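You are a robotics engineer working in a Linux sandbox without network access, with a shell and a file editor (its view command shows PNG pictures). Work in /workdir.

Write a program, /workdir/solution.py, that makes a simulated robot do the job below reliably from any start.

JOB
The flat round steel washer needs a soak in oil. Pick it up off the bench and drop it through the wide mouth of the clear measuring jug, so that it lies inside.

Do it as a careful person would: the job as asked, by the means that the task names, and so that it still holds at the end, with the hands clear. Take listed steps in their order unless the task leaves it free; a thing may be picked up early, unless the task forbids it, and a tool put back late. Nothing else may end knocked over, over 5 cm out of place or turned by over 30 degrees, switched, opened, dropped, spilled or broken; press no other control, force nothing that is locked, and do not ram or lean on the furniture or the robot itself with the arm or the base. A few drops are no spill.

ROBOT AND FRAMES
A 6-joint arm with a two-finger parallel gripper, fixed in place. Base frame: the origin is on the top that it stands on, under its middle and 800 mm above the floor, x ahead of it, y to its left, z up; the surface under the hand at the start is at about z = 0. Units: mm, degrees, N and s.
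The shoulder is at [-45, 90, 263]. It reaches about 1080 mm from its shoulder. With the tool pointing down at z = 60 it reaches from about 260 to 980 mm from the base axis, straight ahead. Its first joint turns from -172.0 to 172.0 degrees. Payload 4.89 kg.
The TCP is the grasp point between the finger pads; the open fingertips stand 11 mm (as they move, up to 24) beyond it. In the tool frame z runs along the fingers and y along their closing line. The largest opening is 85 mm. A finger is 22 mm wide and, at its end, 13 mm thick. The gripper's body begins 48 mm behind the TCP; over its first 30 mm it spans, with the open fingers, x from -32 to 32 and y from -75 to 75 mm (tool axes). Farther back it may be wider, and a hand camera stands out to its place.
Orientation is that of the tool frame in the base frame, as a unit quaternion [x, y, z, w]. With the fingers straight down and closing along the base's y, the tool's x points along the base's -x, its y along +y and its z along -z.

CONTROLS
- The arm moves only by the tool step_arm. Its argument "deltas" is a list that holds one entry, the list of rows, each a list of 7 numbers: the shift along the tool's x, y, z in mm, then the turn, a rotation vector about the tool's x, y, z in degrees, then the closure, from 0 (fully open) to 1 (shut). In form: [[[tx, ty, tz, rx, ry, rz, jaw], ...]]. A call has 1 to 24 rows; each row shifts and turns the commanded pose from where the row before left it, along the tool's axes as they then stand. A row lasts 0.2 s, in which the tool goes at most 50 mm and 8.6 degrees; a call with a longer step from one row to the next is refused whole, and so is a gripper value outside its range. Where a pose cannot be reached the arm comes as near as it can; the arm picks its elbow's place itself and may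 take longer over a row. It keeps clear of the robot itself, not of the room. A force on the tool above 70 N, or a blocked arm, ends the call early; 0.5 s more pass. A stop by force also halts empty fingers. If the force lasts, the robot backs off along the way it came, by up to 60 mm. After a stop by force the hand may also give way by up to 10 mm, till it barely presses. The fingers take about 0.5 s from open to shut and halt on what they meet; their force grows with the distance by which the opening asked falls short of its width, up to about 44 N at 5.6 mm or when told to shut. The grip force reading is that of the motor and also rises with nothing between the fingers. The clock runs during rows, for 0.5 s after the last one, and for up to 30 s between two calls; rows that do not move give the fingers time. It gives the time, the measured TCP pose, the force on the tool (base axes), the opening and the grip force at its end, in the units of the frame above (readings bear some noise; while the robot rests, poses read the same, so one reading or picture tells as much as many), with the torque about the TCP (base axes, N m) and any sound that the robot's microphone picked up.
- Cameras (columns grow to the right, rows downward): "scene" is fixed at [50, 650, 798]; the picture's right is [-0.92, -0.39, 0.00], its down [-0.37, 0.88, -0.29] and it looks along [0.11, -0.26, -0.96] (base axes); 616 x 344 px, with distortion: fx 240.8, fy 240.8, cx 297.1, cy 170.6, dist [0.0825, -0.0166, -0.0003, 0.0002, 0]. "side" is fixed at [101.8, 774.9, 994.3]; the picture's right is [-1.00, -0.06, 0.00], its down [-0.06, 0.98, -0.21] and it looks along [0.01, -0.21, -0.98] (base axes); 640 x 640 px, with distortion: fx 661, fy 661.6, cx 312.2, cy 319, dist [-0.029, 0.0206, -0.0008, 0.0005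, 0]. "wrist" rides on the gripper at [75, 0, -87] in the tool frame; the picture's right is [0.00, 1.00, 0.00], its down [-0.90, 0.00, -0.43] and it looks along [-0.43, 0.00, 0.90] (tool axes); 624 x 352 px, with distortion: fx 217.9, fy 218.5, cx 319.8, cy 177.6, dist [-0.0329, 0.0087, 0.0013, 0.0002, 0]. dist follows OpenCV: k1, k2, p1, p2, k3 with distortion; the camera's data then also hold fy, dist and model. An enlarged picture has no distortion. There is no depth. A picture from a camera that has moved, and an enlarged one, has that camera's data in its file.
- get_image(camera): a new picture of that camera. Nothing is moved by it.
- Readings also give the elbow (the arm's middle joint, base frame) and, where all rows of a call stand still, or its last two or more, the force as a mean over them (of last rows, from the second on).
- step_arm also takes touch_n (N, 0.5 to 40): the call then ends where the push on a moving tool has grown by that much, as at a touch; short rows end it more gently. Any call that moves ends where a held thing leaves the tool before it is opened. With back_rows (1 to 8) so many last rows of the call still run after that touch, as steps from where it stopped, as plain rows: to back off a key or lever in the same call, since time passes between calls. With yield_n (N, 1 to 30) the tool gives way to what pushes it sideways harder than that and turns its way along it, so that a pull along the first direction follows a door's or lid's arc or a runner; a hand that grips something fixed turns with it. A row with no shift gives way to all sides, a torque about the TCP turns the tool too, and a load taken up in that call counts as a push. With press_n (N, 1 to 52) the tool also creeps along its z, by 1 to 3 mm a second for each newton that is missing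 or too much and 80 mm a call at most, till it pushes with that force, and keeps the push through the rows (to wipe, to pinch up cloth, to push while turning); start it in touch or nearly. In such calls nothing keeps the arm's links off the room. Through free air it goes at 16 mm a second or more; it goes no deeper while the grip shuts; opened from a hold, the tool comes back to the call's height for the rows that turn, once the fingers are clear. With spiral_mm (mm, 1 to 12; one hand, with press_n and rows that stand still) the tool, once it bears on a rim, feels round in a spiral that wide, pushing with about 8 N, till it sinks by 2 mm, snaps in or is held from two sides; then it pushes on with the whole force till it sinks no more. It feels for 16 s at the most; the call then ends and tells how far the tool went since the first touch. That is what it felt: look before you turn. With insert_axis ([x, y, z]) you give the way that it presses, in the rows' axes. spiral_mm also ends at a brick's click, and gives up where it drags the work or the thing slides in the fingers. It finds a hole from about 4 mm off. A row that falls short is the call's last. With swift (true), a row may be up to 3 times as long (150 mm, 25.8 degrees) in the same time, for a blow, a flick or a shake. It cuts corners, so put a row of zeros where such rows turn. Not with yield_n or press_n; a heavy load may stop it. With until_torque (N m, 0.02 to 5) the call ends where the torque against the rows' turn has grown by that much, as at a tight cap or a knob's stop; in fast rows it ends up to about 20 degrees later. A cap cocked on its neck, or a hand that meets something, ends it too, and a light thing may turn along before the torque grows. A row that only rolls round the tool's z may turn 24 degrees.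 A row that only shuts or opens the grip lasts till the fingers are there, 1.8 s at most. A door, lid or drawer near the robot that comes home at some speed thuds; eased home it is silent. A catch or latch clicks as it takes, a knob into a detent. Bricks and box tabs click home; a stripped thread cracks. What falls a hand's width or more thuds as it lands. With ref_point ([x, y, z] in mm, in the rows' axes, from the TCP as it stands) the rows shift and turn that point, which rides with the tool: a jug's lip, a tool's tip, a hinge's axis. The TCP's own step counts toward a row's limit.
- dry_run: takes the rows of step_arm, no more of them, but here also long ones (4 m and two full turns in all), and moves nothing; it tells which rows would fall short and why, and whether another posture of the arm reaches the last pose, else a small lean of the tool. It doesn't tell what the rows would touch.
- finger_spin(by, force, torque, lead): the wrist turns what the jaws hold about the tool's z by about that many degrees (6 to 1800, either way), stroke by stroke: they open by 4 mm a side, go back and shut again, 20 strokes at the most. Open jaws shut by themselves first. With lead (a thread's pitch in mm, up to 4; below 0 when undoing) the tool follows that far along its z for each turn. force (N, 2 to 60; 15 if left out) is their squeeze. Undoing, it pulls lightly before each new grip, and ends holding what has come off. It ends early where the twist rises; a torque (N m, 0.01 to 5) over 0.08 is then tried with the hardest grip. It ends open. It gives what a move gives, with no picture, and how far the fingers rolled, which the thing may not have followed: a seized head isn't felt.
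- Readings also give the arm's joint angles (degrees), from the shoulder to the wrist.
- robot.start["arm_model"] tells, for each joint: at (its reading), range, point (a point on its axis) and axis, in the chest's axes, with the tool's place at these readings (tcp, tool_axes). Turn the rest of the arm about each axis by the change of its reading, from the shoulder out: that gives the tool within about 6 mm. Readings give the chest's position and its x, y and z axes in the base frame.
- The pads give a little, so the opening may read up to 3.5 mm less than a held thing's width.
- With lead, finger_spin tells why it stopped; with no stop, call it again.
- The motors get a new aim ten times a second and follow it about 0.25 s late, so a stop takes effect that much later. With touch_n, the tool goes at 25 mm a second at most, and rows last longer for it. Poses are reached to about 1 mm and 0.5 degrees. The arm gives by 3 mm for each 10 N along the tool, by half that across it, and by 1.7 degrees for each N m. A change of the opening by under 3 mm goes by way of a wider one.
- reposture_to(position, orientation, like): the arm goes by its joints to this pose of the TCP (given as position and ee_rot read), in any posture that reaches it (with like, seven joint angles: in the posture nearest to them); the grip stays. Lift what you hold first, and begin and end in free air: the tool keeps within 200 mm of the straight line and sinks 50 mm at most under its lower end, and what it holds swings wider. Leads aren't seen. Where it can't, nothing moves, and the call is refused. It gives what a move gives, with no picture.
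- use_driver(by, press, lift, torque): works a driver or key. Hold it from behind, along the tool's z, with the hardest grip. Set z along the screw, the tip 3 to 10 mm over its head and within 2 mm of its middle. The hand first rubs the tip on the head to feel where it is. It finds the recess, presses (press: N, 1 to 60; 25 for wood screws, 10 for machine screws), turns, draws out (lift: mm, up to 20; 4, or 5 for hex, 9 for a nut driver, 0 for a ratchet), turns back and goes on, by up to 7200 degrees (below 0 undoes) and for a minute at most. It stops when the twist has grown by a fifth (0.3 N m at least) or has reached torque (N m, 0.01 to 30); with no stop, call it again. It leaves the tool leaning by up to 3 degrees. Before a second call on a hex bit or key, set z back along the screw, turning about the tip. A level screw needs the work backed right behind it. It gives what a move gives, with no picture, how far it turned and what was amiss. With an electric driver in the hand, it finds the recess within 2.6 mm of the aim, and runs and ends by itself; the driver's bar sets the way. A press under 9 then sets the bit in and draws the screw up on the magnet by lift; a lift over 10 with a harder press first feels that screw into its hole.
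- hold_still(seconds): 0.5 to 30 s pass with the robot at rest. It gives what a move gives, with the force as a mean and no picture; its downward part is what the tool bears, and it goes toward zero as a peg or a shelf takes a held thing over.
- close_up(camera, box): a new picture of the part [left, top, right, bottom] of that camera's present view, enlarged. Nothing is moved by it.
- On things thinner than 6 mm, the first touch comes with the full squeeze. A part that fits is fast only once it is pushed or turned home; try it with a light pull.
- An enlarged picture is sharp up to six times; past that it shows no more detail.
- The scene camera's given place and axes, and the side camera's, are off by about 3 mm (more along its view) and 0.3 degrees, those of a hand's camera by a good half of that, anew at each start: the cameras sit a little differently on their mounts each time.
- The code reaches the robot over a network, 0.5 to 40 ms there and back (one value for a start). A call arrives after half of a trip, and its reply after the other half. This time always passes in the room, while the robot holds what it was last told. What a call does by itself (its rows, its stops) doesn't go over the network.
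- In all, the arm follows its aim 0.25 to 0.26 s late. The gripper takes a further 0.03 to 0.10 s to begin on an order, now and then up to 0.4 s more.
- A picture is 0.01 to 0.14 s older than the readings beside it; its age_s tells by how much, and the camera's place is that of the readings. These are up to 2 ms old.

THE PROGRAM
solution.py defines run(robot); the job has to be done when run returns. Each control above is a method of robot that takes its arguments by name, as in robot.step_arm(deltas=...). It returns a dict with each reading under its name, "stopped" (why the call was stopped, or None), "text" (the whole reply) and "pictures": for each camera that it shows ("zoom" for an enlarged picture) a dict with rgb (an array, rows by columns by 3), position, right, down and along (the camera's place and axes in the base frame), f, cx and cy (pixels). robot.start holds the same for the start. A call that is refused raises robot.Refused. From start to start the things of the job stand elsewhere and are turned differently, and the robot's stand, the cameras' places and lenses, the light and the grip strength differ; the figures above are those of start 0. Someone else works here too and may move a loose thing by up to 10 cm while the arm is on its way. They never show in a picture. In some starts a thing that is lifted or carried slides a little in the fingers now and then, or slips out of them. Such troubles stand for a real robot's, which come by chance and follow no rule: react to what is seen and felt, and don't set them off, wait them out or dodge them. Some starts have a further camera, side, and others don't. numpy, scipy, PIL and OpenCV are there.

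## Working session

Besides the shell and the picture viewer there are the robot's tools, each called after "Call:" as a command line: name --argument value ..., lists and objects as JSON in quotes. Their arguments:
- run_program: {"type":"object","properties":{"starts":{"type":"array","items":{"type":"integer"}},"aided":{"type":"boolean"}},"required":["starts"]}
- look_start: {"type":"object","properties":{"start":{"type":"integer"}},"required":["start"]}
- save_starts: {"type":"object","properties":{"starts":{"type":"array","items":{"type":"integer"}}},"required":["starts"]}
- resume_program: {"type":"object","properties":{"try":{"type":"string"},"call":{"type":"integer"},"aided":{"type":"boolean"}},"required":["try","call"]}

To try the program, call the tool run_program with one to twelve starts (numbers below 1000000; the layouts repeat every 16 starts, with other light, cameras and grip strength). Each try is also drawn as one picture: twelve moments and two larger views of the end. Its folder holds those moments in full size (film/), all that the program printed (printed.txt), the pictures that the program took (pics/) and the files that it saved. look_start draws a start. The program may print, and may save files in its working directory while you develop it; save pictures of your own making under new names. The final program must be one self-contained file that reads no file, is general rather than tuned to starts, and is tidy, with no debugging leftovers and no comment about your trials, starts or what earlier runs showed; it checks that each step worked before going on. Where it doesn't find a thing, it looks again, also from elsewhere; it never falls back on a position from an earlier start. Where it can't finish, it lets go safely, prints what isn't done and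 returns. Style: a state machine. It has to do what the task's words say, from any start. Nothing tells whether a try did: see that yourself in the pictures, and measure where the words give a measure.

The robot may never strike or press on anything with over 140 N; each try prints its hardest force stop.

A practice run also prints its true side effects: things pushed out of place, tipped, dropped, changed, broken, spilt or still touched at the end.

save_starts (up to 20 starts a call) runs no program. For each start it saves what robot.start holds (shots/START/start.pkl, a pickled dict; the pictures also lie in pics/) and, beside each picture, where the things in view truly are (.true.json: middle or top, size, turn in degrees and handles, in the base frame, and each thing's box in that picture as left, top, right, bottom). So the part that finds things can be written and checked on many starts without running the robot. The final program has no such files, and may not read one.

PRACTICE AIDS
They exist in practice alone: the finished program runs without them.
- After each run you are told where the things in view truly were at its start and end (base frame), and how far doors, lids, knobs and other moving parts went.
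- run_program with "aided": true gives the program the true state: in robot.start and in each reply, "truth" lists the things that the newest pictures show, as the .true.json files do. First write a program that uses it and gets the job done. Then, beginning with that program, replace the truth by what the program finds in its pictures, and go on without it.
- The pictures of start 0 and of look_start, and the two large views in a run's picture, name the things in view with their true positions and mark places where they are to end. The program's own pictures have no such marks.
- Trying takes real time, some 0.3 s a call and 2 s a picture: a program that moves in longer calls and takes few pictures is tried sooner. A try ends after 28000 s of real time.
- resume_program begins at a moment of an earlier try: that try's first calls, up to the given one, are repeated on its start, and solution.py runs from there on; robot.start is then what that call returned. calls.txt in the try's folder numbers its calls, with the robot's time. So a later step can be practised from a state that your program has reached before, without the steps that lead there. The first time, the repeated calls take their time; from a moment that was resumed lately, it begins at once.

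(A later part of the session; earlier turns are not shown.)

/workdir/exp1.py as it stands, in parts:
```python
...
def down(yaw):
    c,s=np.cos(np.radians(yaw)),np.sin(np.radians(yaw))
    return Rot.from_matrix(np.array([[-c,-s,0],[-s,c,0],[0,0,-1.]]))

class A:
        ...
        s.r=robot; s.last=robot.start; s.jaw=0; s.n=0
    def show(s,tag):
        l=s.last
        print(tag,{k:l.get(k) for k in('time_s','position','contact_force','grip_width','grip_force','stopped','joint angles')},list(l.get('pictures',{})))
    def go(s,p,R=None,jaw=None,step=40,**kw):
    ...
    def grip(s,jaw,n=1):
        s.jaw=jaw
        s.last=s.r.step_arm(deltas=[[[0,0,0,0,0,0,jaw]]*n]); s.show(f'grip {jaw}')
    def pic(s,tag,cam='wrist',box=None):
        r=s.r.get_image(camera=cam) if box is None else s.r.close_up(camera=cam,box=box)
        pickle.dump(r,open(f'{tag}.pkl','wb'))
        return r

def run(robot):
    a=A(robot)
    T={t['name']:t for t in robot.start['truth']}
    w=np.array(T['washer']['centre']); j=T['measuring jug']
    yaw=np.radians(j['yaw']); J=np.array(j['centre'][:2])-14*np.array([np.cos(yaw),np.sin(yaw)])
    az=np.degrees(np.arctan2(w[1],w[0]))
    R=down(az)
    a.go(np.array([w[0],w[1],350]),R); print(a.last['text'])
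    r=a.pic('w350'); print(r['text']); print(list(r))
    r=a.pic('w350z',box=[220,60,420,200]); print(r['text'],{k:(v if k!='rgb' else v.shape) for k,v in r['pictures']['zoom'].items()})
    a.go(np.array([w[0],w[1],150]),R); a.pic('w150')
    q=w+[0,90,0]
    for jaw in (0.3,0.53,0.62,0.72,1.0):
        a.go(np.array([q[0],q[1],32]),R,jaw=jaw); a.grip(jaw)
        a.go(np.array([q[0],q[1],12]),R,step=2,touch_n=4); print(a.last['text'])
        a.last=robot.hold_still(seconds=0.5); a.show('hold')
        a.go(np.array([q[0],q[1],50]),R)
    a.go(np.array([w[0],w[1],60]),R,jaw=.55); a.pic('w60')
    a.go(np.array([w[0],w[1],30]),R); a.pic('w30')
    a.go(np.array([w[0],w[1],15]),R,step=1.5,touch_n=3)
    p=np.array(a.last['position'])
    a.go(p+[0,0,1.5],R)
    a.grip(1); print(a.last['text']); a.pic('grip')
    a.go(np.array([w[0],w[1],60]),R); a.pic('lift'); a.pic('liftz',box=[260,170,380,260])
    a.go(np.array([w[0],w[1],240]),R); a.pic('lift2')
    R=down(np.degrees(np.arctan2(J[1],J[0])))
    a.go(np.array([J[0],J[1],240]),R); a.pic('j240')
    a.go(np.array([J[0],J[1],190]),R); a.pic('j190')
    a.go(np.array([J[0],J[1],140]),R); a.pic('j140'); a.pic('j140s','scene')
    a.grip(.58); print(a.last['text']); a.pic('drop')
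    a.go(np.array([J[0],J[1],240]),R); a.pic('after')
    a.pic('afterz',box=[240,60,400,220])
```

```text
go [143. 864.  16.] 36.6 [142.6, 864.7, 23.4] [1.1, -0.4, 0.0] 34.0 0.1 stopped in row 10: the force on the tool changed by as much as was asked; the commanded pose now lies on the row's line, as far along as the tool got ['stopped in row 10'] []
grip 1 37.6 [142.9, 865.0, 24.2] [0.8, -0.7, 2.3] 23.6 22.9 None [] []
go [143. 864.  61.] 38.6 [142.2, 862.4, 34.5] [-0.2, 0.5, 0.6] 0.0 18.4 stopped in row 3: the held thing left the tool; the commanded pose is now the measured one ['stopped in row 3'] []
  moved lift washer [143.0, 864.0, 1.0] [137.0, 865.0, 1.0] 0
go [137. 865. 330.] 40.8 [138.8, 863.0, 330.3] [0.0, -0.9, 0.2] 85.2 0.2 None [] []
go [137. 865. 200.] 42.9 [135.1, 864.0, 199.6] [-0.1, 0.0, -0.1] 85.2 0.1 None [] []
go [137. 865. 200.] 44.2 [136.8, 866.3, 198.4] [0.2, 0.0, -0.5] 33.7 0.1 None [] []
go [137. 865.  61.] 45.5 [138.2, 866.0, 60.6] [-0.7, -0.8, 0.1] 33.7 0.1 None [] []
go [137. 865.  32.] 46.3 [136.7, 865.5, 32.2] [0.1, -0.3, 1.5] 33.7 0.0 None [] []
go [137. 865.  16.] 48.4 [136.7, 864.2, 23.2] [0.4, -0.8, 1.6] 33.7 0.7 stopped in row 8: the force on the tool changed by as much as was asked; the commanded pose now lies on the row's line, as far along as the tool got ['stopped in row 8'] []
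grip 1 49.4 [136.4, 864.5, 23.8] [-1.0, 0.5, 2.3] 23.7 23.0 None [] []
go [137. 865.  61.] 50.5 [136.4, 865.7, 61.2] [0.0, -0.6, -0.1] 23.7 23.1 None [] []
  moved lift washer [137.0, 865.0, 1.0] [136.0, 866.0, 39.0] 1
go [137. 865. 220.] 52.3 [136.6, 865.8, 220.8] [-0.2, -0.3, -0.5] 23.7 22.6 None [] []
go [216.2 704.8 220. ] 54.2 [217.5, 703.3, 219.9] [-0.3, 0.1, 0.1] 23.7 23.5 None [] []
  moved j220 washer [136.0, 866.0, 39.0] [218.0, 704.0, 197.0] 0
go [216.2 704.8 220. ] 55.7 [216.7, 704.9, 219.8] [0.0, 0.3, 0.5] 23.7 22.8 None [] []
go [216.2 704.8 135. ] 59.7 [214.6, 706.4, 133.3] [-0.5, 0.5, 0.1] 23.7 22.2 None [] []
  moved j135 washer [218.0, 704.0, 197.0] [215.0, 706.0, 111.0] 0
grip 0.6 60.9 [214.5, 706.4, 133.3] [-0.1, 0.4, 0.9] 34.1 0.0 None ['heard'] ['heard: thud']
go [216.2 704.8 220. ] 62.0 [216.9, 704.8, 219.7] [1.0, -0.1, 0.1] 34.1 0.1 None [] []
  moved after washer [215.0, 706.0, 111.0] [215.0, 706.0, 5.0] 0

start 9: the program ran to its end; ended at 57 s after 70 calls; force stops 0; side effects: none; picture: runs/003_start9/film.png
truly, at the start (base frame, mm): washer middle [81.0, 663.0, 1.0], turned -71.0 degrees; measuring jug middle [265.0, 669.0, 73.0], turned 178.0 degrees; lid thumb screw middle [215.0, 555.0, 69.0], turned -94.0 degrees; module lid middle [265.0, 470.0, 70.0], turned -94.0 degrees; lid thumb screw middle [204.0, 393.0, 69.0], turned -94.0 degrees; lid thumb screw middle [327.0, 547.0, 69.0], turned -94.0 degrees; lid thumb screw middle [315.0, 385.0, 69.0], turned -94.0 degrees; electronic module middle [253.0, 471.0, 30.0], turned -94.0 degrees
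truly, at the end (base frame, mm): washer middle [280.0, 667.0, 5.0], turned 140.0 degrees; measuring jug middle [265.0, 669.0, 73.0], turned 178.0 degrees; lid thumb screw middle [327.0, 547.0, 69.0], turned -94.0 degrees; lid thumb screw middle [215.0, 555.0, 69.0], turned -94.0 degrees; module lid middle [265.0, 470.0, 70.0], turned -94.0 degrees; lid thumb screw middle [466.0, 796.0, 69.0], turned -66.0 degrees; electronic module middle [253.0, 471.0, 30.0], turned -94.0 degrees; lid thumb screw middle [532.0, 648.0, 69.0], turned -66.0 degrees; module lid middle [550.0, 745.0, 70.0], turned -66.0 degrees; lid thumb screw middle [315.0, 385.0, 69.0], turned -94.0 degrees; lid thumb screw middle [204.0, 393.0, 69.0], turned -94.0 degrees; electronic module middle [539.0, 740.0, 30.0], turned -66.0 degrees; lid thumb screw middle [568.0, 842.0, 69.0], turned -66.0 degrees; lid thumb screw middle [634.0, 694.0, 69.0], turned -66.0 degrees; ink pad middle [510.0, 385.0, 8.0], turned -90.0 degrees
truly, parts that move: left bench drawer slides from 0 (shut) to 360 (open) mm: 0 at the start, 0 to 0 on the way, 0 at the end
1 None [] []
go [ 71. 618. 200.] 28.4 [69.9, 618.3, 198.2] [0.3, 0.3, 0.1] 85.3 0.1 None [] []
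go [ 71. 618. 200.] 29.7 [70.9, 617.4, 199.4] [-0.5, -1.0, 0.6] 34.5 0.2 None [] []
go [ 71. 618.  61.] 31.0 [72.0, 619.5, 65.1] [0.6, 0.0, 0.5] 34.5 0.1 None [] []
go [ 71. 618.  32.] 31.7 [69.5, 619.0, 32.0] [-0.1, 0.7, 0.5] 34.5 0.0 None [] []
go [ 71. 618.  16.] 33.5 [70.9, 618.5, 23.3] [0.0, 0.1, 0.5] 34.5 0.1 stopped in row 7: the force on the tool changed by as much as was asked; the commanded pose now lies on the row's line, as far along as the tool got ['stopped in row 7'] []
grip 1 34.5 [70.9, 618.4, 24.4] [-1.4, -1.1, 2.8] 23.6 34.0 None [] []
go [ 71. 618.  61.] 35.5 [70.9, 618.3, 38.6] [0.5, 0.2, 0.5] 0.0 25.1 stopped in row 3: the held thing left the tool; the commanded pose is now the measured one ['stopped in row 3'] []
  moved lift washer [71.0, 618.0, 1.0] [63.0, 618.0, 1.0] 0
go [ 63. 618. 330.] 37.6 [63.7, 615.7, 330.7] [0.9, -1.2, -0.1] 85.3 0.1 None [] []
go [ 63. 618. 200.] 39.0 [59.1, 619.7, 198.4] [0.2, -0.2, 0.3] 85.3 0.1 None [] []
go [ 63. 618. 200.] 40.2 [63.1, 618.6, 200.4] [0.2, -0.6, -0.1] 33.7 0.1 None [] []
go [ 63. 618.  61.] 41.5 [64.4, 617.4, 60.3] [0.1, -0.7, -0.2] 33.7 0.0 None [] []
go [ 63. 618.  32.] 42.2 [63.8, 617.1, 34.6] [0.5, 0.3, 0.5] 33.7 0.1 None [] []
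go [ 63. 618.  16.] 44.5 [63.0, 618.5, 23.1] [0.5, 0.6, 1.6] 33.7 0.1 stopped in row 9: the force on the tool changed by as much as was asked; the commanded pose now lies on the row's line, as far along as the tool got ['stopped in row 9'] []
grip 1 45.5 [62.9, 618.6, 23.9] [0.1, -0.3, 2.1] 23.7 33.8 None [] []
go [ 63. 618.  61.] 46.6 [62.8, 616.6, 59.9] [0.3, 0.1, -0.6] 23.7 33.8 None [] []
  moved lift washer [63.0, 618.0, 1.0] [63.0, 616.0, 37.0] 0
go [ 63. 618. 220.] 48.3 [62.4, 617.5, 220.7] [-0.3, 0.3, -0.3] 23.7 33.6 None [] []
go [279.  668.5 220. ] 50.4 [277.5, 673.3, 218.9] [0.1, -0.2, -0.5] 23.7 33.8 None [] []
  moved j220 washer [63.0, 616.0, 37.0] [278.0, 673.0, 196.0] 0
go [279.  668.5 220. ] 51.1 [279.7, 667.3, 220.5] [-0.5, -0.3, -0.6] 23.7 33.6 None [] []
go [279.  668.5 135. ] 55.1 [280.1, 664.9, 135.7] [0.6, -0.3, -0.4] 23.7 33.3 None [] []
  moved j135 washer [278.0, 673.0, 196.0] [280.0, 665.0, 113.0] 0
grip 0.6 56.2 [280.0, 665.6, 135.6] [0.4, 0.0, 0.8] 34.3 0.1 None ['heard'] ['heard: thud']
go [279.  668.5 220. ] 57.3 [279.6, 670.1, 218.6] [-0.3, 0.7, 0.2] 34.3 0.0 None [] []
  moved after washer [280.0, 665.0, 113.0] [280.0, 667.0, 5.0] 0

start 10: the program ran to its end; ended at 62 s after 71 calls; force stops 0; side effects: none; picture: runs/003_start10/film.png
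truly, at the start (base frame, mm): washer middle [-1.0, 431.0, 1.0], turned -114.0 degrees; measuring jug middle [143.0, 914.0, 73.0], turned 135.0 degrees; lid thumb screw middle [153.0, 443.0, 69.0], turned -94.0 degrees; lid thumb screw middle [265.0, 435.0, 69.0], turned -94.0 degrees; module lid middle [215.0, 520.0, 70.0], turned -94.0 degrees; lid thumb screw middle [165.0, 605.0, 69.0], turned -94.0 degrees; red nest clamp middle [260.0, 71.0, 222.0], turned to 95.0 degrees (shut -2.0, open 95.0); lid thumb screw middle [277.0, 597.0, 69.0], turned -94.0 degrees; electronic module middle [203.0, 521.0, 30.0], turned -94.0 degrees
truly, at the end (base frame, mm): washer middle [151.0, 905.0, 5.0], turned -81.0 degrees; measuring jug middle [143.0, 914.0, 73.0], turned 135.0 degrees; lid thumb screw middle [416.0, 846.0, 69.0], turned -66.0 degrees; lid thumb screw middle [165.0, 605.0, 69.0], turned -94.0 degrees; lid thumb screw middle [277.0, 597.0, 69.0], turned -94.0 degrees; lid thumb screw middle [518.0, 892.0, 69.0], turned -66.0 degrees; module lid middle [500.0, 795.0, 70.0], turned -66.0 degrees; electronic module middle [489.0, 790.0, 30.0], turned -66.0 degrees; lid thumb screw middle [482.0, 698.0, 69.0], turned -66.0 degrees; module lid middle [215.0, 520.0, 70.0], turned -94.0 degrees; electronic module middle [203.0, 521.0, 30.0], turned -94.0 degrees
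truly, parts that move: red nest clamp turns from -2 (shut) to 95 (open) degrees: 95 at the start, 95 to 95 on the way, 95 at the end; left bench drawer slides from 0 (shut) to 360 (open) mm: 0 at the start, 0 to 0 on the way, 0 at the end
0, -0.2, 0.0] 34.5 0.0 None [] []
go [  7. 466.  61.] 33.1 [3.0, 466.5, 61.2] [-0.7, -0.3, -0.5] 34.5 0.1 None [] []
go [  7. 466.  32.] 33.9 [7.3, 467.2, 31.9] [0.1, -0.5, -1.0] 34.5 0.1 None [] []
go [  7. 466.  16.] 35.8 [8.7, 466.5, 23.2] [0.5, 0.4, 0.0] 34.5 0.2 stopped in row 7: the force on the tool changed by as much as was asked; the commanded pose now lies on the row's line, as far along as the tool got ['stopped in row 7'] []
grip 1 36.8 [9.3, 466.7, 26.4] [-0.6, 1.8, 0.8] 0.0 19.7 None [] []
go [  7. 466.  61.] 37.7 [8.3, 465.4, 32.0] [-0.5, -0.3, -0.3] 0.0 22.1 stopped in row 3: the held thing left the tool; the commanded pose is now the measured one ['stopped in row 3'] []
  moved lift washer [7.0, 466.0, 1.0] [13.0, 467.0, 1.0] 0
go [ 13. 467. 330.] 39.9 [13.1, 469.0, 329.0] [-0.4, -0.8, -0.8] 84.7 0.0 None [] []
go [ 13. 467. 200.] 41.3 [13.2, 461.4, 202.0] [0.2, 0.1, 0.4] 84.7 0.1 None [] []
go [ 13. 467. 200.] 42.6 [12.7, 467.2, 199.1] [-1.0, 0.8, 0.3] 34.6 0.1 None [] []
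go [ 13. 467.  61.] 44.1 [12.5, 470.3, 61.9] [-0.4, 0.0, 0.6] 34.6 0.0 None [] []
go [ 13. 467.  32.] 44.9 [15.3, 466.5, 31.8] [0.3, -0.7, 0.0] 34.6 0.0 None [] []
go [ 13. 467.  16.] 46.9 [13.7, 466.5, 23.4] [-0.7, -0.4, -0.3] 34.6 0.0 stopped in row 7: the force on the tool changed by as much as was asked; the commanded pose now lies on the row's line, as far along as the tool got ['stopped in row 7'] []
grip 1 47.9 [13.5, 466.6, 24.0] [-1.2, -0.8, 3.2] 23.6 30.0 None [] []
go [ 13. 467.  61.] 49.0 [11.8, 467.6, 58.7] [0.2, 0.1, -0.5] 23.6 29.5 None [] []
  moved lift washer [13.0, 467.0, 1.0] [12.0, 468.0, 36.0] 0
go [ 13. 467. 220.] 50.8 [13.9, 467.6, 218.9] [0.3, 0.9, 0.2] 23.6 29.6 None [] []
go [152.9 904.1 220. ] 54.5 [150.9, 898.0, 222.8] [-0.2, -0.7, 0.6] 23.6 30.1 None ['out of reach, approached as far as the arm can'] []
  moved j220 washer [12.0, 468.0, 36.0] [151.0, 898.0, 200.0] 0
go [152.9 904.1 220. ] 55.3 [152.4, 898.0, 221.6] [-0.2, 0.4, -0.5] 23.6 29.8 None ['out of reach, approached as far as the arm can'] []
go [152.9 904.1 135. ] 59.3 [151.2, 904.2, 134.4] [0.7, -0.4, 0.0] 23.6 30.0 None [] []
  moved j135 washer [151.0, 898.0, 200.0] [151.0, 905.0, 112.0] 0
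grip 0.6 60.5 [151.3, 904.2, 134.3] [-0.4, -0.1, -0.2] 34.3 0.0 None ['heard'] ['heard: thud']
go [152.9 904.1 220. ] 61.6 [153.1, 903.5, 201.6] [0.3, 0.1, -0.3] 34.3 0.1 None ['out of reach, approached as far as the arm can'] []
  moved after washer [151.0, 905.0, 112.0] [151.0, 905.0, 5.0] 0

start 11: the program ran to its end; ended at 48 s after 58 calls; force stops 2, the hardest at 70 N; side effects: none; picture: runs/003_start11/film.png
truly, at the start (base frame, mm): washer middle [104.0, 520.0, 1.0], turned 120.0 degrees; measuring jug middle [213.0, 784.0, 73.0], turned -57.0 degrees; bolt middle [40.0, 490.0, 9.0], turned -90.0 degrees
truly, at the end (base frame, mm): washer middle [111.0, 519.0, 1.0], turned 134.0 degrees; measuring jug middle [213.0, 784.0, 73.0], turned -57.0 degrees; bolt middle [40.0, 490.0, 9.0], turned -90.0 degrees; lid thumb screw middle [203.0, 493.0, 69.0], turned -94.0 degrees; electronic module middle [253.0, 571.0, 30.0], turned -94.0 degrees; module lid middle [265.0, 570.0, 70.0], turned -94.0 degrees; lid thumb screw middle [215.0, 655.0, 69.0], turned -94.0 degrees; lid thumb screw middle [315.0, 485.0, 69.0], turned -94.0 degrees; lid thumb screw middle [327.0, 647.0, 69.0], turned -94.0 degrees; contact pins middle [310.0, 280.0, 16.0], slid to -0.0 (shut 0.0, open 2.0); ink pad middle [510.0, 485.0, 8.0], turned -90.0 degrees
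truly, parts that move: contact pins slides from 0 (shut) to 2 (open) mm: -0 at the start, -0 to -0 on the way, -0 at the end
manded pose is now the measured one ['stops so far', 'stopped in row 3'] []
  moved lift washer [111.0, 518.0, 1.0] [103.0, 520.0, 1.0] 0
go [103. 520. 330.] 28.1 [103.4, 520.3, 329.0] [-0.6, 0.4, -0.7] 85.2 0.0 None ['stops so far'] []
go [103. 520. 200.] 29.4 [101.9, 521.1, 200.0] [0.1, 0.5, -0.4] 85.2 0.0 None ['stops so far'] []
go [103. 520. 200.] 30.7 [102.8, 519.8, 199.6] [0.1, -0.6, -0.3] 34.2 0.1 None ['stops so far'] []
go [103. 520.  61.] 32.0 [103.8, 519.3, 61.2] [-0.1, -0.4, 0.0] 34.2 0.0 None ['stops so far'] []
go [103. 520.  32.] 32.8 [102.7, 519.4, 32.0] [0.3, 0.6, -0.9] 34.2 0.0 None ['stops so far'] []
go [103. 520.  16.] 34.9 [103.6, 520.3, 23.2] [-0.8, -0.5, -0.3] 34.2 0.0 stopped in row 8: the force on the tool changed by as much as was asked; the commanded pose now lies on the row's line, as far along as the tool got ['stops so far', 'stopped in row 8'] []
grip 1 36.0 [104.1, 520.9, 26.3] [-0.4, 0.6, 0.7] 0.0 21.3 stopped in row 1: the force on the tool passed its limit at 70 N (the readings are from after the stop); the commanded pose is now the measured one ['stops so far', 'stopped in row 1'] []
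go [103. 520.  61.] 36.9 [103.2, 520.6, 35.7] [0.2, -0.6, 0.3] 0.0 25.1 stopped in row 3: the held thing left the tool; the commanded pose is now the measured one ['stops so far', 'stopped in row 3'] []
  moved lift washer [103.0, 520.0, 1.0] [99.0, 521.0, 1.0] 0
go [ 99. 521. 330.] 39.1 [98.9, 519.5, 330.9] [-0.2, 0.0, -0.4] 84.9 0.1 None ['stops so far'] []
go [ 99. 521. 200.] 40.5 [100.3, 523.9, 198.7] [0.6, -0.1, 0.4] 84.9 0.1 None ['stops so far'] []
go [ 99. 521. 200.] 41.3 [98.8, 520.8, 199.9] [-1.1, -0.4, 0.3] 34.3 0.1 None ['stops so far'] []
go [ 99. 521.  61.] 42.6 [98.6, 520.6, 60.6] [-0.3, 0.2, 0.0] 34.3 0.1 None ['stops so far'] []
go [ 99. 521.  32.] 43.4 [98.8, 520.2, 32.7] [-0.3, -0.9, 0.0] 34.3 0.2 None ['stops so far'] []
go [ 99. 521.  16.] 45.7 [98.9, 520.4, 23.2] [1.2, -0.3, -0.2] 34.3 0.0 stopped in row 9: the force on the tool changed by as much as was asked; the commanded pose now lies on the row's line, as far along as the tool got ['stops so far', 'stopped in row 9'] []
grip 1 46.6 [99.0, 520.5, 24.1] [-1.2, -0.3, 2.8] 23.8 31.0 None ['stops so far'] []
go [ 99. 521.  61.] 47.7 [98.5, 520.9, 41.2] [-0.8, 0.4, -0.9] 0.0 22.9 stopped in row 3: the held thing left the tool; the commanded pose is now the measured one ['stops so far', 'stopped in row 3'] []
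  moved lift washer [99.0, 521.0, 1.0] [111.0, 519.0, 1.0] 0
```

```bash
cd /workdir; for s in 0 1 2 3 4 5 6 7 8 9 10 11; do echo "== $s"; grep -E '^grip 1|left the tool|moved (touch|w60|w200|w330|lost|j220|j135|survey|lift) washer|moved .* jug' runs/003_start$s/printed.txt | sed -E "s/; the commanded.*one//; s/\['stop[^]]*\]//; s/\[\]//g; s/stopped in row/row/; s/the force on the tool passed its limit at/LIMIT/; s/\(the readings.*stop\)//; s/the held thing left the tool/LEFT/; s/\.0([],])/\1/g; s/washer \[[^]]*\]/->/; s/^go \[[^]]*\]/go/; s/moved //" | cut -c1-110 | head -14; done
```

```text
== 0
grip 1 12.1 [-2.8, 626.5, 25.6] [-0.1, 0.4, 6.3] 0.1 31.5 None  
go 12.7 [-2.6, 626.7, 26] [0.5, 0.1, 1.9] 0.1 32.7 row 1: LEFT  
  lift -> [-22, 626, 1] 0
grip 1 22.8 [-22.2, 623.4, 23.9] [0, -0.2, 1.1] 0.0 31.8 row 1: LEFT  
  lift -> [-52, 626, 1] 0
grip 1 33.7 [-50.2, 626, 25.7] [1.9, -2, 6.2] 0.2 34.4 None  
  lift -> [-71, 626, 1] 0
grip 1 43.8 [-71.8, 625.8, 24.3] [0.6, -0.2, 0.9] 24.1 44.0 None  
  lift -> [-72, 627, 37] 0
go 49.4 [164.2, 785.7, 216.1] [-0.7, 0.4, -0.7] 0.0 35.4 row 12: LEFT ['heard', 'stopped in row 12'] ['heard: 
  j220 -> [91, 794, 12] 90
== 1
grip 1 12.6 [-20.2, 743.9, 24.3] [1, -0.8, 3] 23.5 42.5 None  
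go 14.2 [-20.3, 743.5, 58.9] [-0.7, 0.1, -0.7] 0.2 34.9 row 3: LEFT  
  lift -> [-29, 742, 1] 0
  w60 -> [-39, 749, 1] 1
  touch -> [-104, 790, 1] 0
grip 1 23.8 [-39.5, 749.4, 24] [0.5, -0.3, 1.9] 0.0 32.5 None  
grip 1 34.2 [-103.3, 790.7, 24.5] [0.1, -0.1, 1.9] 23.5 42.2 None  
  lift -> [-104, 788, 37] 0
  j220 -> [124, 797, 198] 0
go 42.9 [123.2, 797.2, 168.2] [0.1, 0, 0.6] 0.0 33.8 row 7: LEFT ['heard', 'stopped in row 7'] ['heard: thud']
  j135 -> [95, 800, 5] 0
  w60 -> [83, 804, 5] 0
  w60 measuring jug [118, 785, 73] [110, 790, 73] 0
  touch -> [70, 802, 5] 0
== 2
  touch -> [387, 436, 1] 0
grip 1 10.4 [344.7, 404.5, 23.8] [-0.5, 0.5, 1.5] 0.0 26.2 None  
grip 1 21.9 [387.7, 436.5, 24] [0.5, -0.1, 2.7] 23.9 33.7 None  
  lift -> [386, 434, 38] 0
  j220 -> [695, 297, 197] 0
  j135 -> [697, 298, 114] 0
== 3
grip 1 11.4 [55.8, 450.7, 24] [-0.6, 1.5, 3.4] 23.7 24.1 None  
  lift -> [56, 448, 37] 0
go 16.4 [164.9, 596.2, 219.7] [0.1, 0.3, -1] 0.0 19.3 row 8: LEFT ['heard', 'stopped in row 8'] ['heard: thud'
  j220 -> [96, 506, 1] 0
grip 1 25.7 [96.5, 505.5, 24.1] [0.2, -1.2, 2.1] 24.1 23.8 None  
  lift -> [96, 506, 37] 0
  j220 -> [283, 750, 197] 0
  j135 -> [277, 752, 112] 0
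== 4
grip 1 11.8 [358.1, 487, 24.5] [1.2, -0.7, 4.2] 23.6 39.0 None  
  lift -> [363, 483, 1] 0
grip 1 22.3 [362.5, 482.4, 24.3] [-0.5, -1, 2.8] 23.5 38.7 None  
go 23.4 [363.1, 483, 38.9] [1.3, 0, 0.2] 0.0 29.4 row 3: LEFT  
  lift -> [359, 487, 1] 0
grip 1 33.3 [359.2, 487, 24.1] [-0.1, 1, 2.9] 23.4 38.3 None  
  lift -> [359, 486, 37] 0
  j220 -> [719, 491, 198] 0
  j135 -> [717, 491, 112] 0
== 5
grip 1 13.0 [370.1, 522.9, 24.1] [-0.4, 0.8, 3.5] 23.5 36.8 None  
  lift -> [369, 525, 37] 0
go 19.0 [713.9, 523.8, 219] [0, 0.1, -0.6] 0.0 28.5 row 13: LEFT ['heard', 'stopped in row 13'] ['heard: thud'
  j220 -> [772, 519, 5] 180
  w60 -> [793, 513, 6] 180
  w60 measuring jug [744, 539, 73] [769, 535, 73] 0
  touch -> [818, 500, 5] 180
  touch measuring jug [769, 535, 73] [784, 522, 73] 0
grip 1 30.2 [797.7, 515.1, 97.5] [0.8, -1.1, 1.3] 0.0 28.7 None  
  w330 -> [831, 493, 171] 180
  w330 measuring jug [784, 522, 73] [797, 514, 238] 0
  w200 -> [843, 486, 138] 180
  w200 measuring jug [797, 514, 238] [809, 509, 205] 0
  w200z measuring jug [809, 509, 205] [809, 509, 206] 0
== 6
  w60 -> [74, 843, 2] 1
  touch -> [98, 840, 1] 0
grip 1 14.8 [73.5, 842.6, 26.4] [-0.7, -0.4, 1.8] 0.1 25.4 None  
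  lift -> [92, 840, 1] 0
grip 1 25.9 [92.1, 839.8, 24.1] [-0.3, 0.1, 1.8] 23.1 30.9 None  
  lift -> [92, 840, 37] 1
go 30.2 [148.9, 831.9, 219.9] [-1.8, -0.5, 0.3] 0.0 22.8 row 4: LEFT ['heard', 'stopped in row 4'] ['heard: th
  j220 -> [252, 821, 11] 123
  w60 -> [252, 820, 11] 122
  touch -> [252, 820, 10] 123
grip 1 40.3 [249.7, 826.2, 98] [3, -0.6, 3.1] 4.3 28.0 None  
  lift -> [231, 822, 1] 0
  lift measuring jug [305, 821, 73] [297, 825, 72] 0
  w330 measuring jug [297, 825, 72] [299, 821, 73] 0
== 7
grip 1 13.2 [-14.2, 719.6, 24.3] [0.6, 0.7, 2.6] 23.4 42.8 None  
  lift -> [-15, 718, 38] 1
  j220 -> [160, 796, 201] 0
  j135 -> [162, 793, 111] 0
== 8
grip 1 13.2 [147.9, 862.1, 26.6] [-0.7, 1.3, 6.2] 0.0 12.8 None  
go 14.2 [148.1, 861.1, 31.6] [0.3, 0.2, 1.2] 0.0 18.8 row 3: LEFT  
  lift -> [157, 860, 1] 0
grip 1 26.3 [155.8, 858.6, 26.7] [-0.3, -0.1, 1.4] 0.0 18.8 row 1: LEFT  
  lift -> [143, 864, 1] 0
grip 1 37.6 [142.9, 865, 24.2] [0.8, -0.7, 2.3] 23.6 22.9 None  
go 38.6 [142.2, 862.4, 34.5] [-0.2, 0.5, 0.6] 0.0 18.4 row 3: LEFT  
  lift -> [137, 865, 1] 0
grip 1 49.4 [136.4, 864.5, 23.8] [-1, 0.5, 2.3] 23.7 23.0 None  
  lift -> [136, 866, 39] 1
  j220 -> [218, 704, 197] 0
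  j135 -> [215, 706, 111] 0
== 9
  w60 -> [77, 660, 1] 0
  touch -> [41, 628, 1] 0
grip 1 12.0 [75.8, 660.2, 23.9] [0.3, -0.5, 1.8] 0.2 27.1 None  
grip 1 23.2 [39.7, 629.6, 24.5] [-0.5, -0.3, 2.7] 23.8 33.8 None  
  lift -> [41, 624, 36] 0
go 25.4 [41.1, 626.6, 93.4] [0.8, 0.1, 0.5] 0.0 24.7 row 3: LEFT  
  lost -> [71, 618, 1] 0
grip 1 34.5 [70.9, 618.4, 24.4] [-1.4, -1.1, 2.8] 23.6 34.0 None  
go 35.5 [70.9, 618.3, 38.6] [0.5, 0.2, 0.5] 0.0 25.1 row 3: LEFT  
  lift -> [63, 618, 1] 0
grip 1 45.5 [62.9, 618.6, 23.9] [0.1, -0.3, 2.1] 23.7 33.8 None  
  lift -> [63, 616, 37] 0
  j220 -> [278, 673, 196] 0
  j135 -> [280, 665, 113] 0
== 10
grip 1 11.8 [0, 433.5, 24.5] [0.6, 0.1, 5] 23.3 29.5 None  
grip 1 22.7 [-2.4, 433, 24.2] [0.8, -0.8, 2.2] 23.7 30.1 None  
  lift -> [-1, 428, 38] 1
go 27.5 [48.6, 577.6, 220.5] [0.3, 0, 0.1] 0.0 24.1 row 7: LEFT ['heard', 'stopped in row 7'] ['heard: thud']
  j220 -> [7, 466, 1] 0
grip 1 36.8 [9.3, 466.7, 26.4] [-0.6, 1.8, 0.8] 0.0 19.7 None  
go 37.7 [8.3, 465.4, 32] [-0.5, -0.3, -0.3] 0.0 22.1 row 3: LEFT  
  lift -> [13, 467, 1] 0
grip 1 47.9 [13.5, 466.6, 24] [-1.2, -0.8, 3.2] 23.6 30.0 None  
  lift -> [12, 468, 36] 0
  j220 -> [151, 898, 200] 0
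  j135 -> [151, 905, 112] 0
== 11
grip 1 14.0 [103.4, 520.7, 26.6] [-0.9, 0.8, 1.3] 0.0 20.6 row 1: LIMIT 70 N   
go 14.9 [102.7, 520.4, 35.4] [-0.2, 0.9, 0.2] 0.0 25.2 row 3: LEFT  
  lift -> [111, 518, 1] 0
grip 1 24.8 [111.5, 519.9, 24.4] [-0.1, 0.1, 3.3] 23.8 30.6 None  
go 25.8 [111.5, 518.6, 35.2] [0.3, -0.5, -0.7] 0.0 25.3 row 3: LEFT  
  lift -> [103, 520, 1] 0
grip 1 36.0 [104.1, 520.9, 26.3] [-0.4, 0.6, 0.7] 0.0 21.3 row 1: LIMIT 70 N   
go 36.9 [103.2, 520.6, 35.7] [0.2, -0.6, 0.3] 0.0 25.1 row 3: LEFT  
  lift -> [99, 521, 1] 0
grip 1 46.6 [99, 520.5, 24.1] [-1.2, -0.3, 2.8] 23.8 31.0 None  
go 47.7 [98.5, 520.9, 41.2] [-0.8, 0.4, -0.9] 0.0 22.9 row 3: LEFT  
  lift -> [111, 519, 1] 0
```

```bash
cd /workdir; cp solution.py exp2.py; python3 - <<'E'
s=open('exp1.py').read()
s=s[:s.index('def run(robot)')]
s=s.replace("    def show(s,tag):\n","    def show(s,tag):\n        return\n").replace("        pickle.dump(r,open(f'{tag}.pkl','wb'))\n","")
open('expbase.py','w').write(s)
s+='''
def run(robot):
    a=A(robot); log=open('log.txt','w')
    def W():
        r=a.pic('x')
        return {t['name']:t for t in r['truth']}['washer']
    J=lambda w:1-w/85.2
    w0=np.array({t['name']:t for t in robot.start['truth']}['washer']['centre']); R=down(np.degrees(np.arctan2(w0[1],w0[0])))
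    a.go(np.array([w0[0],w0[1],330]),R,jaw=J(34)); a.go(np.array([w0[0],w0[1],60]),R)
    st=lambda:'z%.1f F%.1f w%.1f g%.0f%s'%(a.last['position'][2],a.last['contact_force'][2],a.last['grip_width'],a.last['grip_force'],' STOP' if a.last['stopped'] else '')
    for rep in range(3):
      for tgt,press in ((23,0),(22,0),(20.5,0),(22,2),(0,2)):
        w=np.array(W()['centre'])
        a.go(np.array([w[0],w[1],32]),R,jaw=J(34))
        a.go(np.array([w[0],w[1],15]),R,step=1.5,touch_n=3)
        w2=np.array(W()['centre'])
        if np.linalg.norm(w2-w)>3:
            print('moved',w,w2,file=log); a.go(np.array([w[0],w[1],60]),R); continue
        o=[f'{tgt} {press}',st()]
        if press:
            a.last=robot.step_arm(deltas=[[[0,0,press,0,0,0,a.jaw]]]); o.append(st())
        a.grip(J(tgt)); o.append(st())
        p=np.array(a.last['position'])
        a.go(p+[0,0,20],R,step=10); o.append(st())
        if a.last['grip_width']>max(tgt+.3,15) and not a.last['stopped']:
            for d in ([0,40,0],[0,-20,0],[0,0,0]):
                a.go(np.array([w0[0],w0[1],p[2]+20])+d,R,step=30)
                if a.last['stopped']: break
            o.append(st())
            a.go(np.array([*a.last['position'][:2],28]),R,step=10); o.append(st())
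        a.grip(J(34)); a.go(np.array([*a.last['position'][:2],50]),R)
        print(' | '.join(o),file=log,flush=True)
'''
open('solution.py','w').write(s)
E
```

```text
(no output)
```

Call:
run_program --starts '[0,8,11]' --aided true

```text
start 0: the program ran to its end; ended at 150 s after 174 calls; force stops 0; side effects: none; picture: runs/004_start0/film.png
truly, at the start (base frame, mm): washer middle [-4.0, 626.0, 1.0], turned 160.0 degrees; measuring jug middle [220.0, 818.0, 73.0], turned 12.0 degrees; lid thumb screw middle [315.0, 485.0, 69.0], turned -94.0 degrees; module lid middle [265.0, 570.0, 70.0], turned -94.0 degrees; lid thumb screw middle [327.0, 647.0, 69.0], turned -94.0 degrees; lid thumb screw middle [204.0, 493.0, 69.0], turned -94.0 degrees; lid thumb screw middle [215.0, 655.0, 69.0], turned -94.0 degrees; electronic module middle [253.0, 571.0, 30.0], turned -94.0 degrees; ink pad middle [510.0, 485.0, 8.0], turned -90.0 degrees; lid thumb screw middle [532.0, 748.0, 69.0], turned -66.0 degrees; red nest clamp middle [310.0, 121.0, 222.0], turned to 95.0 degrees (shut -2.0, open 95.0)
truly, at the end (base frame, mm): washer middle [-4.0, 625.0, 1.0], turned 166.0 degrees; measuring jug middle [220.0, 818.0, 73.0], turned 12.0 degrees; bolt middle [75.0, 550.0, 9.0], turned -90.0 degrees; left bench drawer middle [70.0, 550.0, -125.0], slid to 0.0 (shut 0.0, open 360.0); lid thumb screw middle [215.0, 655.0, 69.0], turned -94.0 degrees; lid thumb screw middle [204.0, 493.0, 69.0], turned -94.0 degrees; electronic module middle [253.0, 571.0, 30.0], turned -94.0 degrees; module lid middle [265.0, 570.0, 70.0], turned -94.0 degrees; lid thumb screw middle [327.0, 647.0, 69.0], turned -94.0 degrees; lid thumb screw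 middle [315.0, 485.0, 69.0], turned -94.0 degrees
truly, parts that move: red nest clamp turns from -2 (shut) to 95 (open) degrees: 95 at the start, 95 to 95 on the way, 95 at the end; left bench drawer slides from 0 (shut) to 360 (open) mm: 0 at the start, 0 to 0 on the way, 0 at the end

start 8: the program ran to its end; ended at 156 s after 172 calls; force stops 0; side effects: none; picture: runs/004_start8/film.png
truly, at the start (base frame, mm): washer middle [149.0, 861.0, 1.0], turned 104.0 degrees; measuring jug middle [230.0, 707.0, 73.0], turned 9.0 degrees; lid thumb screw middle [215.0, 605.0, 69.0], turned -94.0 degrees; lid thumb screw middle [203.0, 443.0, 69.0], turned -94.0 degrees; module lid middle [265.0, 520.0, 70.0], turned -94.0 degrees; lid thumb screw middle [327.0, 597.0, 69.0], turned -94.0 degrees
truly, at the end (base frame, mm): washer middle [150.0, 860.0, 1.0], turned 95.0 degrees; measuring jug middle [230.0, 707.0, 73.0], turned 9.0 degrees; lid thumb screw middle [215.0, 605.0, 69.0], turned -94.0 degrees; bolt middle [40.0, 600.0, 9.0], turned -90.0 degrees; lid thumb screw middle [327.0, 597.0, 69.0], turned -94.0 degrees; electronic module middle [253.0, 521.0, 30.0], turned -94.0 degrees; module lid middle [265.0, 520.0, 70.0], turned -94.0 degrees; electronic module middle [539.0, 790.0, 30.0], turned -66.0 degrees; module lid middle [550.0, 795.0, 70.0], turned -66.0 degrees; lid thumb screw middle [203.0, 443.0, 69.0], turned -94.0 degrees
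truly, parts that move: left bench drawer slides from 0 (shut) to 360 (open) mm: 0 at the start, 0 to 0 on the way, 0 at the end

start 11: the program ran to its end; ended at 141 s after 163 calls; force stops 0; side effects: none; picture: runs/004_start11/film.png
truly, at the start (base frame, mm): washer middle [104.0, 520.0, 1.0], turned 120.0 degrees; measuring jug middle [213.0, 784.0, 73.0], turned -57.0 degrees; bolt middle [40.0, 490.0, 9.0], turned -90.0 degrees
truly, at the end (base frame, mm): washer middle [106.0, 518.0, 1.0], turned 153.0 degrees; measuring jug middle [213.0, 784.0, 73.0], turned -57.0 degrees; bolt middle [40.0, 490.0, 9.0], turned -90.0 degrees; lid thumb screw middle [203.0, 493.0, 69.0], turned -94.0 degrees; electronic module middle [253.0, 571.0, 30.0], turned -94.0 degrees; module lid middle [265.0, 570.0, 70.0], turned -94.0 degrees; lid thumb screw middle [215.0, 655.0, 69.0], turned -94.0 degrees; lid thumb screw middle [315.0, 485.0, 69.0], turned -94.0 degrees; lid thumb screw middle [327.0, 647.0, 69.0], turned -94.0 degrees; contact pins middle [310.0, 280.0, 16.0], slid to -0.0 (shut 0.0, open 2.0); ink pad middle [510.0, 485.0, 8.0], turned -90.0 degrees
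truly, parts that move: contact pins slides from 0 (shut) to 2 (open) mm: -0 at the start, -0 to -0 on the way, -0 at the end; left bench drawer slides from 0 (shut) to 360 (open) mm: 0 at the start, 0 to 0 on the way, 0 at the end; bench scale tare button slides from 0 (shut) to 2 (open) mm: -0 at the start, -0 to -0 on the way, -0 at the end
```

```bash
cd /workdir; for d in runs/004_*; do echo $d; cat $d/log.txt; done
```

```text
runs/004_start0
23 0 | z23.2 F0.7 w34.4 g0 STOP | z24.1 F2.5 w23.8 g3 | z42.3 F0.4 w23.8 g4 | z43.6 F0.0 w23.8 g3 | z27.6 F0.5 w23.8 g4
22 0 | z23.3 F1.0 w34.3 g0 STOP | z24.1 F3.2 w23.8 g9 | z43.4 F0.1 w23.8 g9 | z44.0 F0.0 w23.8 g9 | z27.5 F0.1 w23.8 g9
20.5 0 | z23.3 F0.4 w34.2 g0 STOP | z26.7 F7.7 w19.4 g2 | z30.5 F0.4 w20.9 g0 STOP
22 2 | z23.4 F0.7 w33.4 g0 STOP | z23.3 F5.7 w33.4 g0 | z24.0 F7.2 w23.0 g6 | z40.8 F-0.5 w23.0 g6 | z45.4 F0.0 w23.0 g6 | z28.2 F0.1 w23.0 g6
0 2 | z23.3 F0.3 w34.3 g0 STOP | z23.2 F3.9 w34.3 g0 | z23.9 F7.4 w22.9 g44 | z41.9 F-0.1 w22.9 g44 | z43.9 F0.6 w22.9 g44 | z27.7 F0.0 w22.9 g44
23 0 | z23.3 F0.8 w34.4 g0 STOP | z24.5 F3.7 w23.2 g1 | z44.1 F-0.1 w23.2 g0
22 0 | z23.2 F-0.1 w34.3 g1 STOP | z24.2 F3.5 w23.3 g9 | z43.8 F0.0 w23.3 g0 | z45.0 F0.0 w21.3 g0 STOP | z27.2 F0.3 w21.3 g0
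20.5 0 | z23.2 F0.5 w34.2 g0 STOP | z24.0 F2.9 w23.2 g15 | z43.2 F-0.5 w23.2 g14 | z44.3 F-0.8 w23.2 g14 | z27.7 F-0.3 w23.2 g14
22 2 | z23.1 F1.0 w33.7 g0 STOP | z23.0 F5.3 w34.1 g0 | z24.1 F8.4 w23.1 g8 | z41.6 F0.7 w23.1 g8 | z44.1 F0.5 w23.1 g8 | z27.0 F0.0 w23.1 g8
0 2 | z23.2 F0.5 w34.0 g0 STOP | z23.2 F4.4 w34.0 g0 | z24.0 F5.6 w23.3 g43 | z41.2 F0.7 w23.3 g44 | z43.3 F0.3 w23.3 g43 | z27.4 F0.9 w23.3 g43
23 0 | z23.3 F0.4 w34.4 g0 STOP | z24.0 F2.3 w23.3 g0 | z43.6 F-0.6 w23.3 g0
22 0 | z23.2 F0.7 w34.5 g0 STOP | z24.1 F3.4 w23.1 g9 | z43.0 F0.1 w23.1 g9 | z44.1 F-0.5 w23.1 g9 | z28.9 F0.0 w23.1 g9
20.5 0 | z23.2 F0.9 w33.9 g0 STOP | z23.8 F2.6 w23.4 g17 | z42.2 F0.8 w23.4 g17 | z44.2 F0.0 w23.4 g18 | z27.9 F0.1 w23.4 g17
22 2 | z23.0 F0.6 w33.7 g0 STOP | z23.0 F5.5 w33.7 g0 | z24.0 F7.5 w22.9 g5 | z41.6 F-0.5 w22.9 g5 | z44.5 F0.7 w22.9 g5 | z27.0 F0.1 w22.9 g5
0 2 | z23.0 F-0.2 w34.1 g0 STOP | z23.0 F5.2 w34.1 g0 | z23.9 F7.5 w23.4 g44 | z41.2 F1.1 w23.4 g44 | z43.6 F0.7 w23.4 g44 | z28.7 F0.7 w23.4 g44
runs/004_start11
23 0 | z23.2 F-0.4 w33.7 g0 STOP | z23.9 F2.7 w23.5 g2 | z43.9 F0.0 w23.5 g0 | z44.1 F0.5 w22.8 g0 | z28.1 F-0.7 w22.8 g0
22 0 | z23.4 F0.6 w33.7 g0 STOP | z24.0 F2.8 w22.9 g4 | z42.5 F-0.1 w22.9 g4 | z43.4 F0.4 w21.6 g0 STOP | z27.3 F0.4 w21.6 g0
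20.5 0 | z23.1 F-0.5 w33.4 g0 STOP | z26.4 F7.9 w20.9 g4 | z33.3 F0.1 w23.6 g1 STOP
22 2 | z23.4 F1.0 w33.7 g0 STOP | z23.4 F4.6 w33.7 g0 | z24.1 F6.9 w23.1 g4 | z41.3 F-0.5 w23.1 g4 | z44.0 F-0.4 w23.1 g4 | z28.3 F0.5 w23.1 g4
0 2 | z23.1 F0.2 w33.9 g0 STOP | z23.1 F5.3 w33.9 g0 | z24.3 F8.3 w23.2 g30 | z35.9 F-0.1 w0.0 g25 STOP
23 0 | z23.2 F-0.3 w34.0 g0 STOP | z23.9 F2.5 w23.2 g2 | z43.2 F-0.5 w23.2 g1
22 0 | z23.1 F0.5 w34.5 g0 STOP | z24.1 F3.1 w23.3 g3 | z42.7 F-0.4 w23.3 g3 | z43.8 F-0.4 w23.3 g3 | z28.4 F-0.7 w23.3 g3
20.5 0 | z23.1 F-0.5 w33.9 g0 STOP | z24.1 F2.5 w23.4 g9 | z43.4 F0.2 w23.4 g9 | z43.7 F0.2 w23.4 g9 | z29.5 F0.3 w23.4 g9
22 2 | z23.0 F0.5 w33.7 g0 STOP | z23.0 F4.3 w33.7 g0 | z24.1 F5.8 w23.1 g12 | z41.6 F-0.2 w21.7 g0
0 2 | z23.3 F-0.1 w34.0 g0 STOP | z23.2 F5.1 w34.0 g0 | z23.9 F8.8 w23.0 g31 | z41.1 F0.2 w23.0 g31 | z43.4 F0.3 w23.0 g31 | z28.6 F0.2 w23.0 g31
23 0 | z23.2 F0.3 w34.3 g0 STOP | z24.0 F2.4 w23.4 g0 | z43.4 F-0.4 w23.4 g0 | z44.1 F0.0 w23.4 g0 | z27.7 F0.7 w23.4 g0
22 0 | z23.3 F-1.0 w34.3 g0 STOP | z23.9 F2.8 w23.3 g3 | z42.7 F0.0 w22.1 g0 STOP
20.5 0 | z23.0 F-0.1 w33.9 g0 STOP | z24.0 F3.5 w23.3 g9 | z43.2 F0.6 w23.3 g0 | z44.0 F-0.7 w20.2 g0 STOP | z27.7 F0.4 w20.2 g0
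22 2 | z23.1 F-1.1 w34.1 g0 STOP | z23.0 F4.5 w34.1 g0 | z24.0 F8.9 w23.4 g6 | z41.2 F0.7 w23.4 g0 | z42.9 F-0.4 w21.9 g0 STOP | z27.8 F-1.1 w21.9 g0
0 2 | z23.2 F0.2 w34.0 g0 STOP | z23.1 F4.8 w34.5 g0 | z23.9 F8.7 w23.2 g31 | z40.6 F-1.1 w23.2 g30 | z44.2 F0.9 w23.2 g32 | z27.3 F-0.1 w23.2 g31
runs/004_start8
23 0 | z23.2 F1.3 w34.1 g0 STOP | z24.0 F3.1 w23.4 g0 STOP | z43.0 F-0.9 w23.4 g2 | z42.6 F0.2 w23.4 g1 | z28.1 F0.1 w23.4 g1
22 0 | z23.2 F0.4 w33.4 g0 STOP | z23.9 F1.8 w24.0 g6 | z42.6 F-0.1 w24.0 g6 | z43.4 F-0.1 w24.0 g6 | z27.5 F0.4 w24.0 g6
20.5 0 | z22.9 F-0.2 w34.2 g0 STOP | z24.0 F2.5 w23.4 g9 | z42.9 F-0.1 w23.4 g8 | z43.4 F0.1 w23.4 g9 | z29.0 F0.4 w23.4 g9
22 2 | z23.2 F-0.3 w33.7 g0 STOP | z23.1 F4.9 w33.7 g0 | z24.2 F5.4 w23.6 g5 | z41.1 F-0.2 w23.6 g4 | z42.9 F-0.8 w23.6 g5 | z30.0 F0.1 w23.6 g6
0 2 | z23.1 F0.3 w34.2 g0 STOP | z23.0 F2.2 w34.2 g0 | z24.1 F5.5 w23.7 g22 | z42.4 F0.9 w0.0 g19 STOP
23 0 | z23.1 F1.4 w33.8 g0 STOP | z24.0 F3.3 w23.3 g0 | z43.7 F0.6 w23.3 g0
22 0 | z23.2 F0.3 w34.6 g0 STOP | z24.1 F3.1 w23.2 g4 | z43.9 F-0.3 w23.2 g4 | z43.7 F-0.8 w23.2 g5 | z26.0 F-0.4 w23.2 g5
20.5 0 | z23.2 F1.0 w34.1 g0 STOP | z24.1 F2.2 w23.4 g9 | z43.6 F0.1 w23.4 g9 | z44.5 F-0.3 w23.4 g9 | z28.7 F0.2 w23.4 g9
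22 2 | z23.2 F0.6 w34.1 g0 STOP | z23.2 F3.0 w34.1 g0 | z23.7 F4.7 w23.4 g4 | z40.8 F0.3 w23.4 g4 | z42.6 F-0.8 w23.4 g4 | z29.4 F-0.1 w23.4 g4
0 2 | z23.4 F-0.2 w34.0 g0 STOP | z23.3 F4.6 w34.0 g0 | z26.3 F9.9 w0.0 g13 | z30.5 F0.1 w0.0 g18 STOP
23 0 | z23.3 F-0.1 w34.0 g0 STOP | z24.0 F2.3 w22.8 g0 | z43.8 F-1.2 w22.8 g0
22 0 | z23.3 F-0.5 w34.3 g0 STOP | z24.2 F2.7 w23.1 g5 | z44.3 F0.9 w23.1 g4 | z43.1 F-1.3 w23.1 g4 | z29.8 F0.3 w23.1 g4
20.5 0 | z23.3 F0.3 w33.9 g0 STOP | z24.1 F2.3 w23.1 g9 | z42.6 F0.2 w23.1 g9 | z43.8 F1.1 w23.1 g9 | z28.1 F-1.3 w23.1 g9
22 2 | z23.4 F0.2 w33.9 g0 STOP | z23.3 F3.6 w33.7 g0 | z24.0 F6.1 w23.2 g3 | z39.5 F-0.2 w23.2 g3 | z44.0 F0.3 w23.2 g3 | z27.7 F0.7 w23.2 g3
0 2 | z23.2 F0.5 w34.1 g0 STOP | z23.1 F2.4 w34.1 g0 | z23.9 F5.9 w23.1 g22 | z42.3 F-0.3 w23.1 g23 | z42.1 F0.4 w23.1 g23 | z29.2 F0.4 w23.1 g23
```

```bash
cd /workdir; cp solution.py exp3.py; cp expbase.py solution.py; cat >> solution.py <<'E'
def run(robot):
    a=A(robot); log=open('log.txt','w')
    def W():
        r=a.pic('x',box=[269,182,373,241])
        return {t['name']:t for t in r['truth']}['washer']
    J=lambda w:1-w/85.2
    w0=np.array({t['name']:t for t in robot.start['truth']}['washer']['centre']); R=down(np.degrees(np.arctan2(w0[1],w0[0])))
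    a.go(np.array([w0[0],w0[1],330]),R,jaw=J(34)); a.go(np.array([w0[0],w0[1],60]),R)
    st=lambda:'z%.1f F%.1f w%.1f g%.0f%s'%(a.last['position'][2],a.last['contact_force'][2],a.last['grip_width'],a.last['grip_force'],' STOP' if a.last['stopped'] else '')
    def rel(t):
        Rm=Rot.from_quat(a.last['ee_rot']); d=Rm.inv().apply(np.array(t['centre'])-a.last['position'])
        return 'rel%.1f,%.1f,%.1f yaw%d tilt%d'%(*d,t['yaw'],t['tilt'])
    for rep in range(5):
      for mode in ('slow','fast'):
        w=np.array(W()['centre'])
        a.go(np.array([w[0],w[1],32]),R,jaw=J(34))
        a.go(np.array([w[0],w[1],15]),R,step=1.5,touch_n=3)
        t=W(); w2=np.array(t['centre'])
        if np.linalg.norm(w2-w)>3:
            print('moved',w,w2,file=log); a.go(np.array([w[0],w[1],60]),R); continue
        o=[mode,'lean%.2f,%.2f'%tuple(np.degrees((R.inv()*Rot.from_quat(a.last['ee_rot'])).as_rotvec())[:2]),rel(t)]
        t0=a.last['time_s']
        if mode=='slow':
            rows=[[0,0,0.05,0,0,0,J(x)] for x in np.linspace(30,20.5,20)]
            a.last=robot.step_arm(deltas=[rows]); a.jaw=J(20.5)
        else: a.grip(J(20.5))
        o+=['%.1fs'%(a.last['time_s']-t0),st(),rel(W())]
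        p=np.array(a.last['position'])
        a.go(p+[0,0,20],R,step=10); o+=[st(),rel(W())]
        a.last=robot.hold_still(seconds=5); o+=[st(),rel(W())]
        a.go(np.array([*a.last['position'][:2],28]),R,step=10)
        a.grip(J(34)); a.go(np.array([*a.last['position'][:2],50]),R)
        print(' | '.join(o),file=log,flush=True)
E
```

```text
(no output)
```

Call:
run_program --starts '[11]' --aided true

```text
start 11: the program ran to its end; ended at 147 s after 124 calls; force stops 0; side effects: none; picture: runs/005_start11/film.png
truly, at the start (base frame, mm): washer middle [104.0, 520.0, 1.0], turned 120.0 degrees; measuring jug middle [213.0, 784.0, 73.0], turned -57.0 degrees; bolt middle [40.0, 490.0, 9.0], turned -90.0 degrees
truly, at the end (base frame, mm): washer middle [132.0, 611.0, 1.0], turned 124.0 degrees; measuring jug middle [213.0, 784.0, 73.0], turned -57.0 degrees; lid thumb screw middle [213.0, 651.0, 69.0], turned -93.0 degrees; electronic module middle [253.0, 568.0, 30.0], turned -93.0 degrees; module lid middle [265.0, 567.0, 70.0], turned -93.0 degrees; lid thumb screw middle [206.0, 489.0, 69.0], turned -93.0 degrees; bolt middle [40.0, 490.0, 9.0], turned -90.0 degrees; lid thumb screw middle [325.0, 646.0, 69.0], turned -93.0 degrees; lid thumb screw middle [318.0, 484.0, 69.0], turned -93.0 degrees; contact pins middle [310.0, 280.0, 16.0], slid to -0.0 (shut 0.0, open 2.0); ink pad middle [510.0, 485.0, 8.0], turned -90.0 degrees; lid thumb screw middle [532.0, 748.0, 69.0], turned -66.0 degrees
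truly, parts that move: contact pins slides from 0 (shut) to 2 (open) mm: -0 at the start, -0 to -0 on the way, -0 at the end; left bench drawer slides from 0 (shut) to 360 (open) mm: 0 at the start, 0 to 0 on the way, 0 at the end
```

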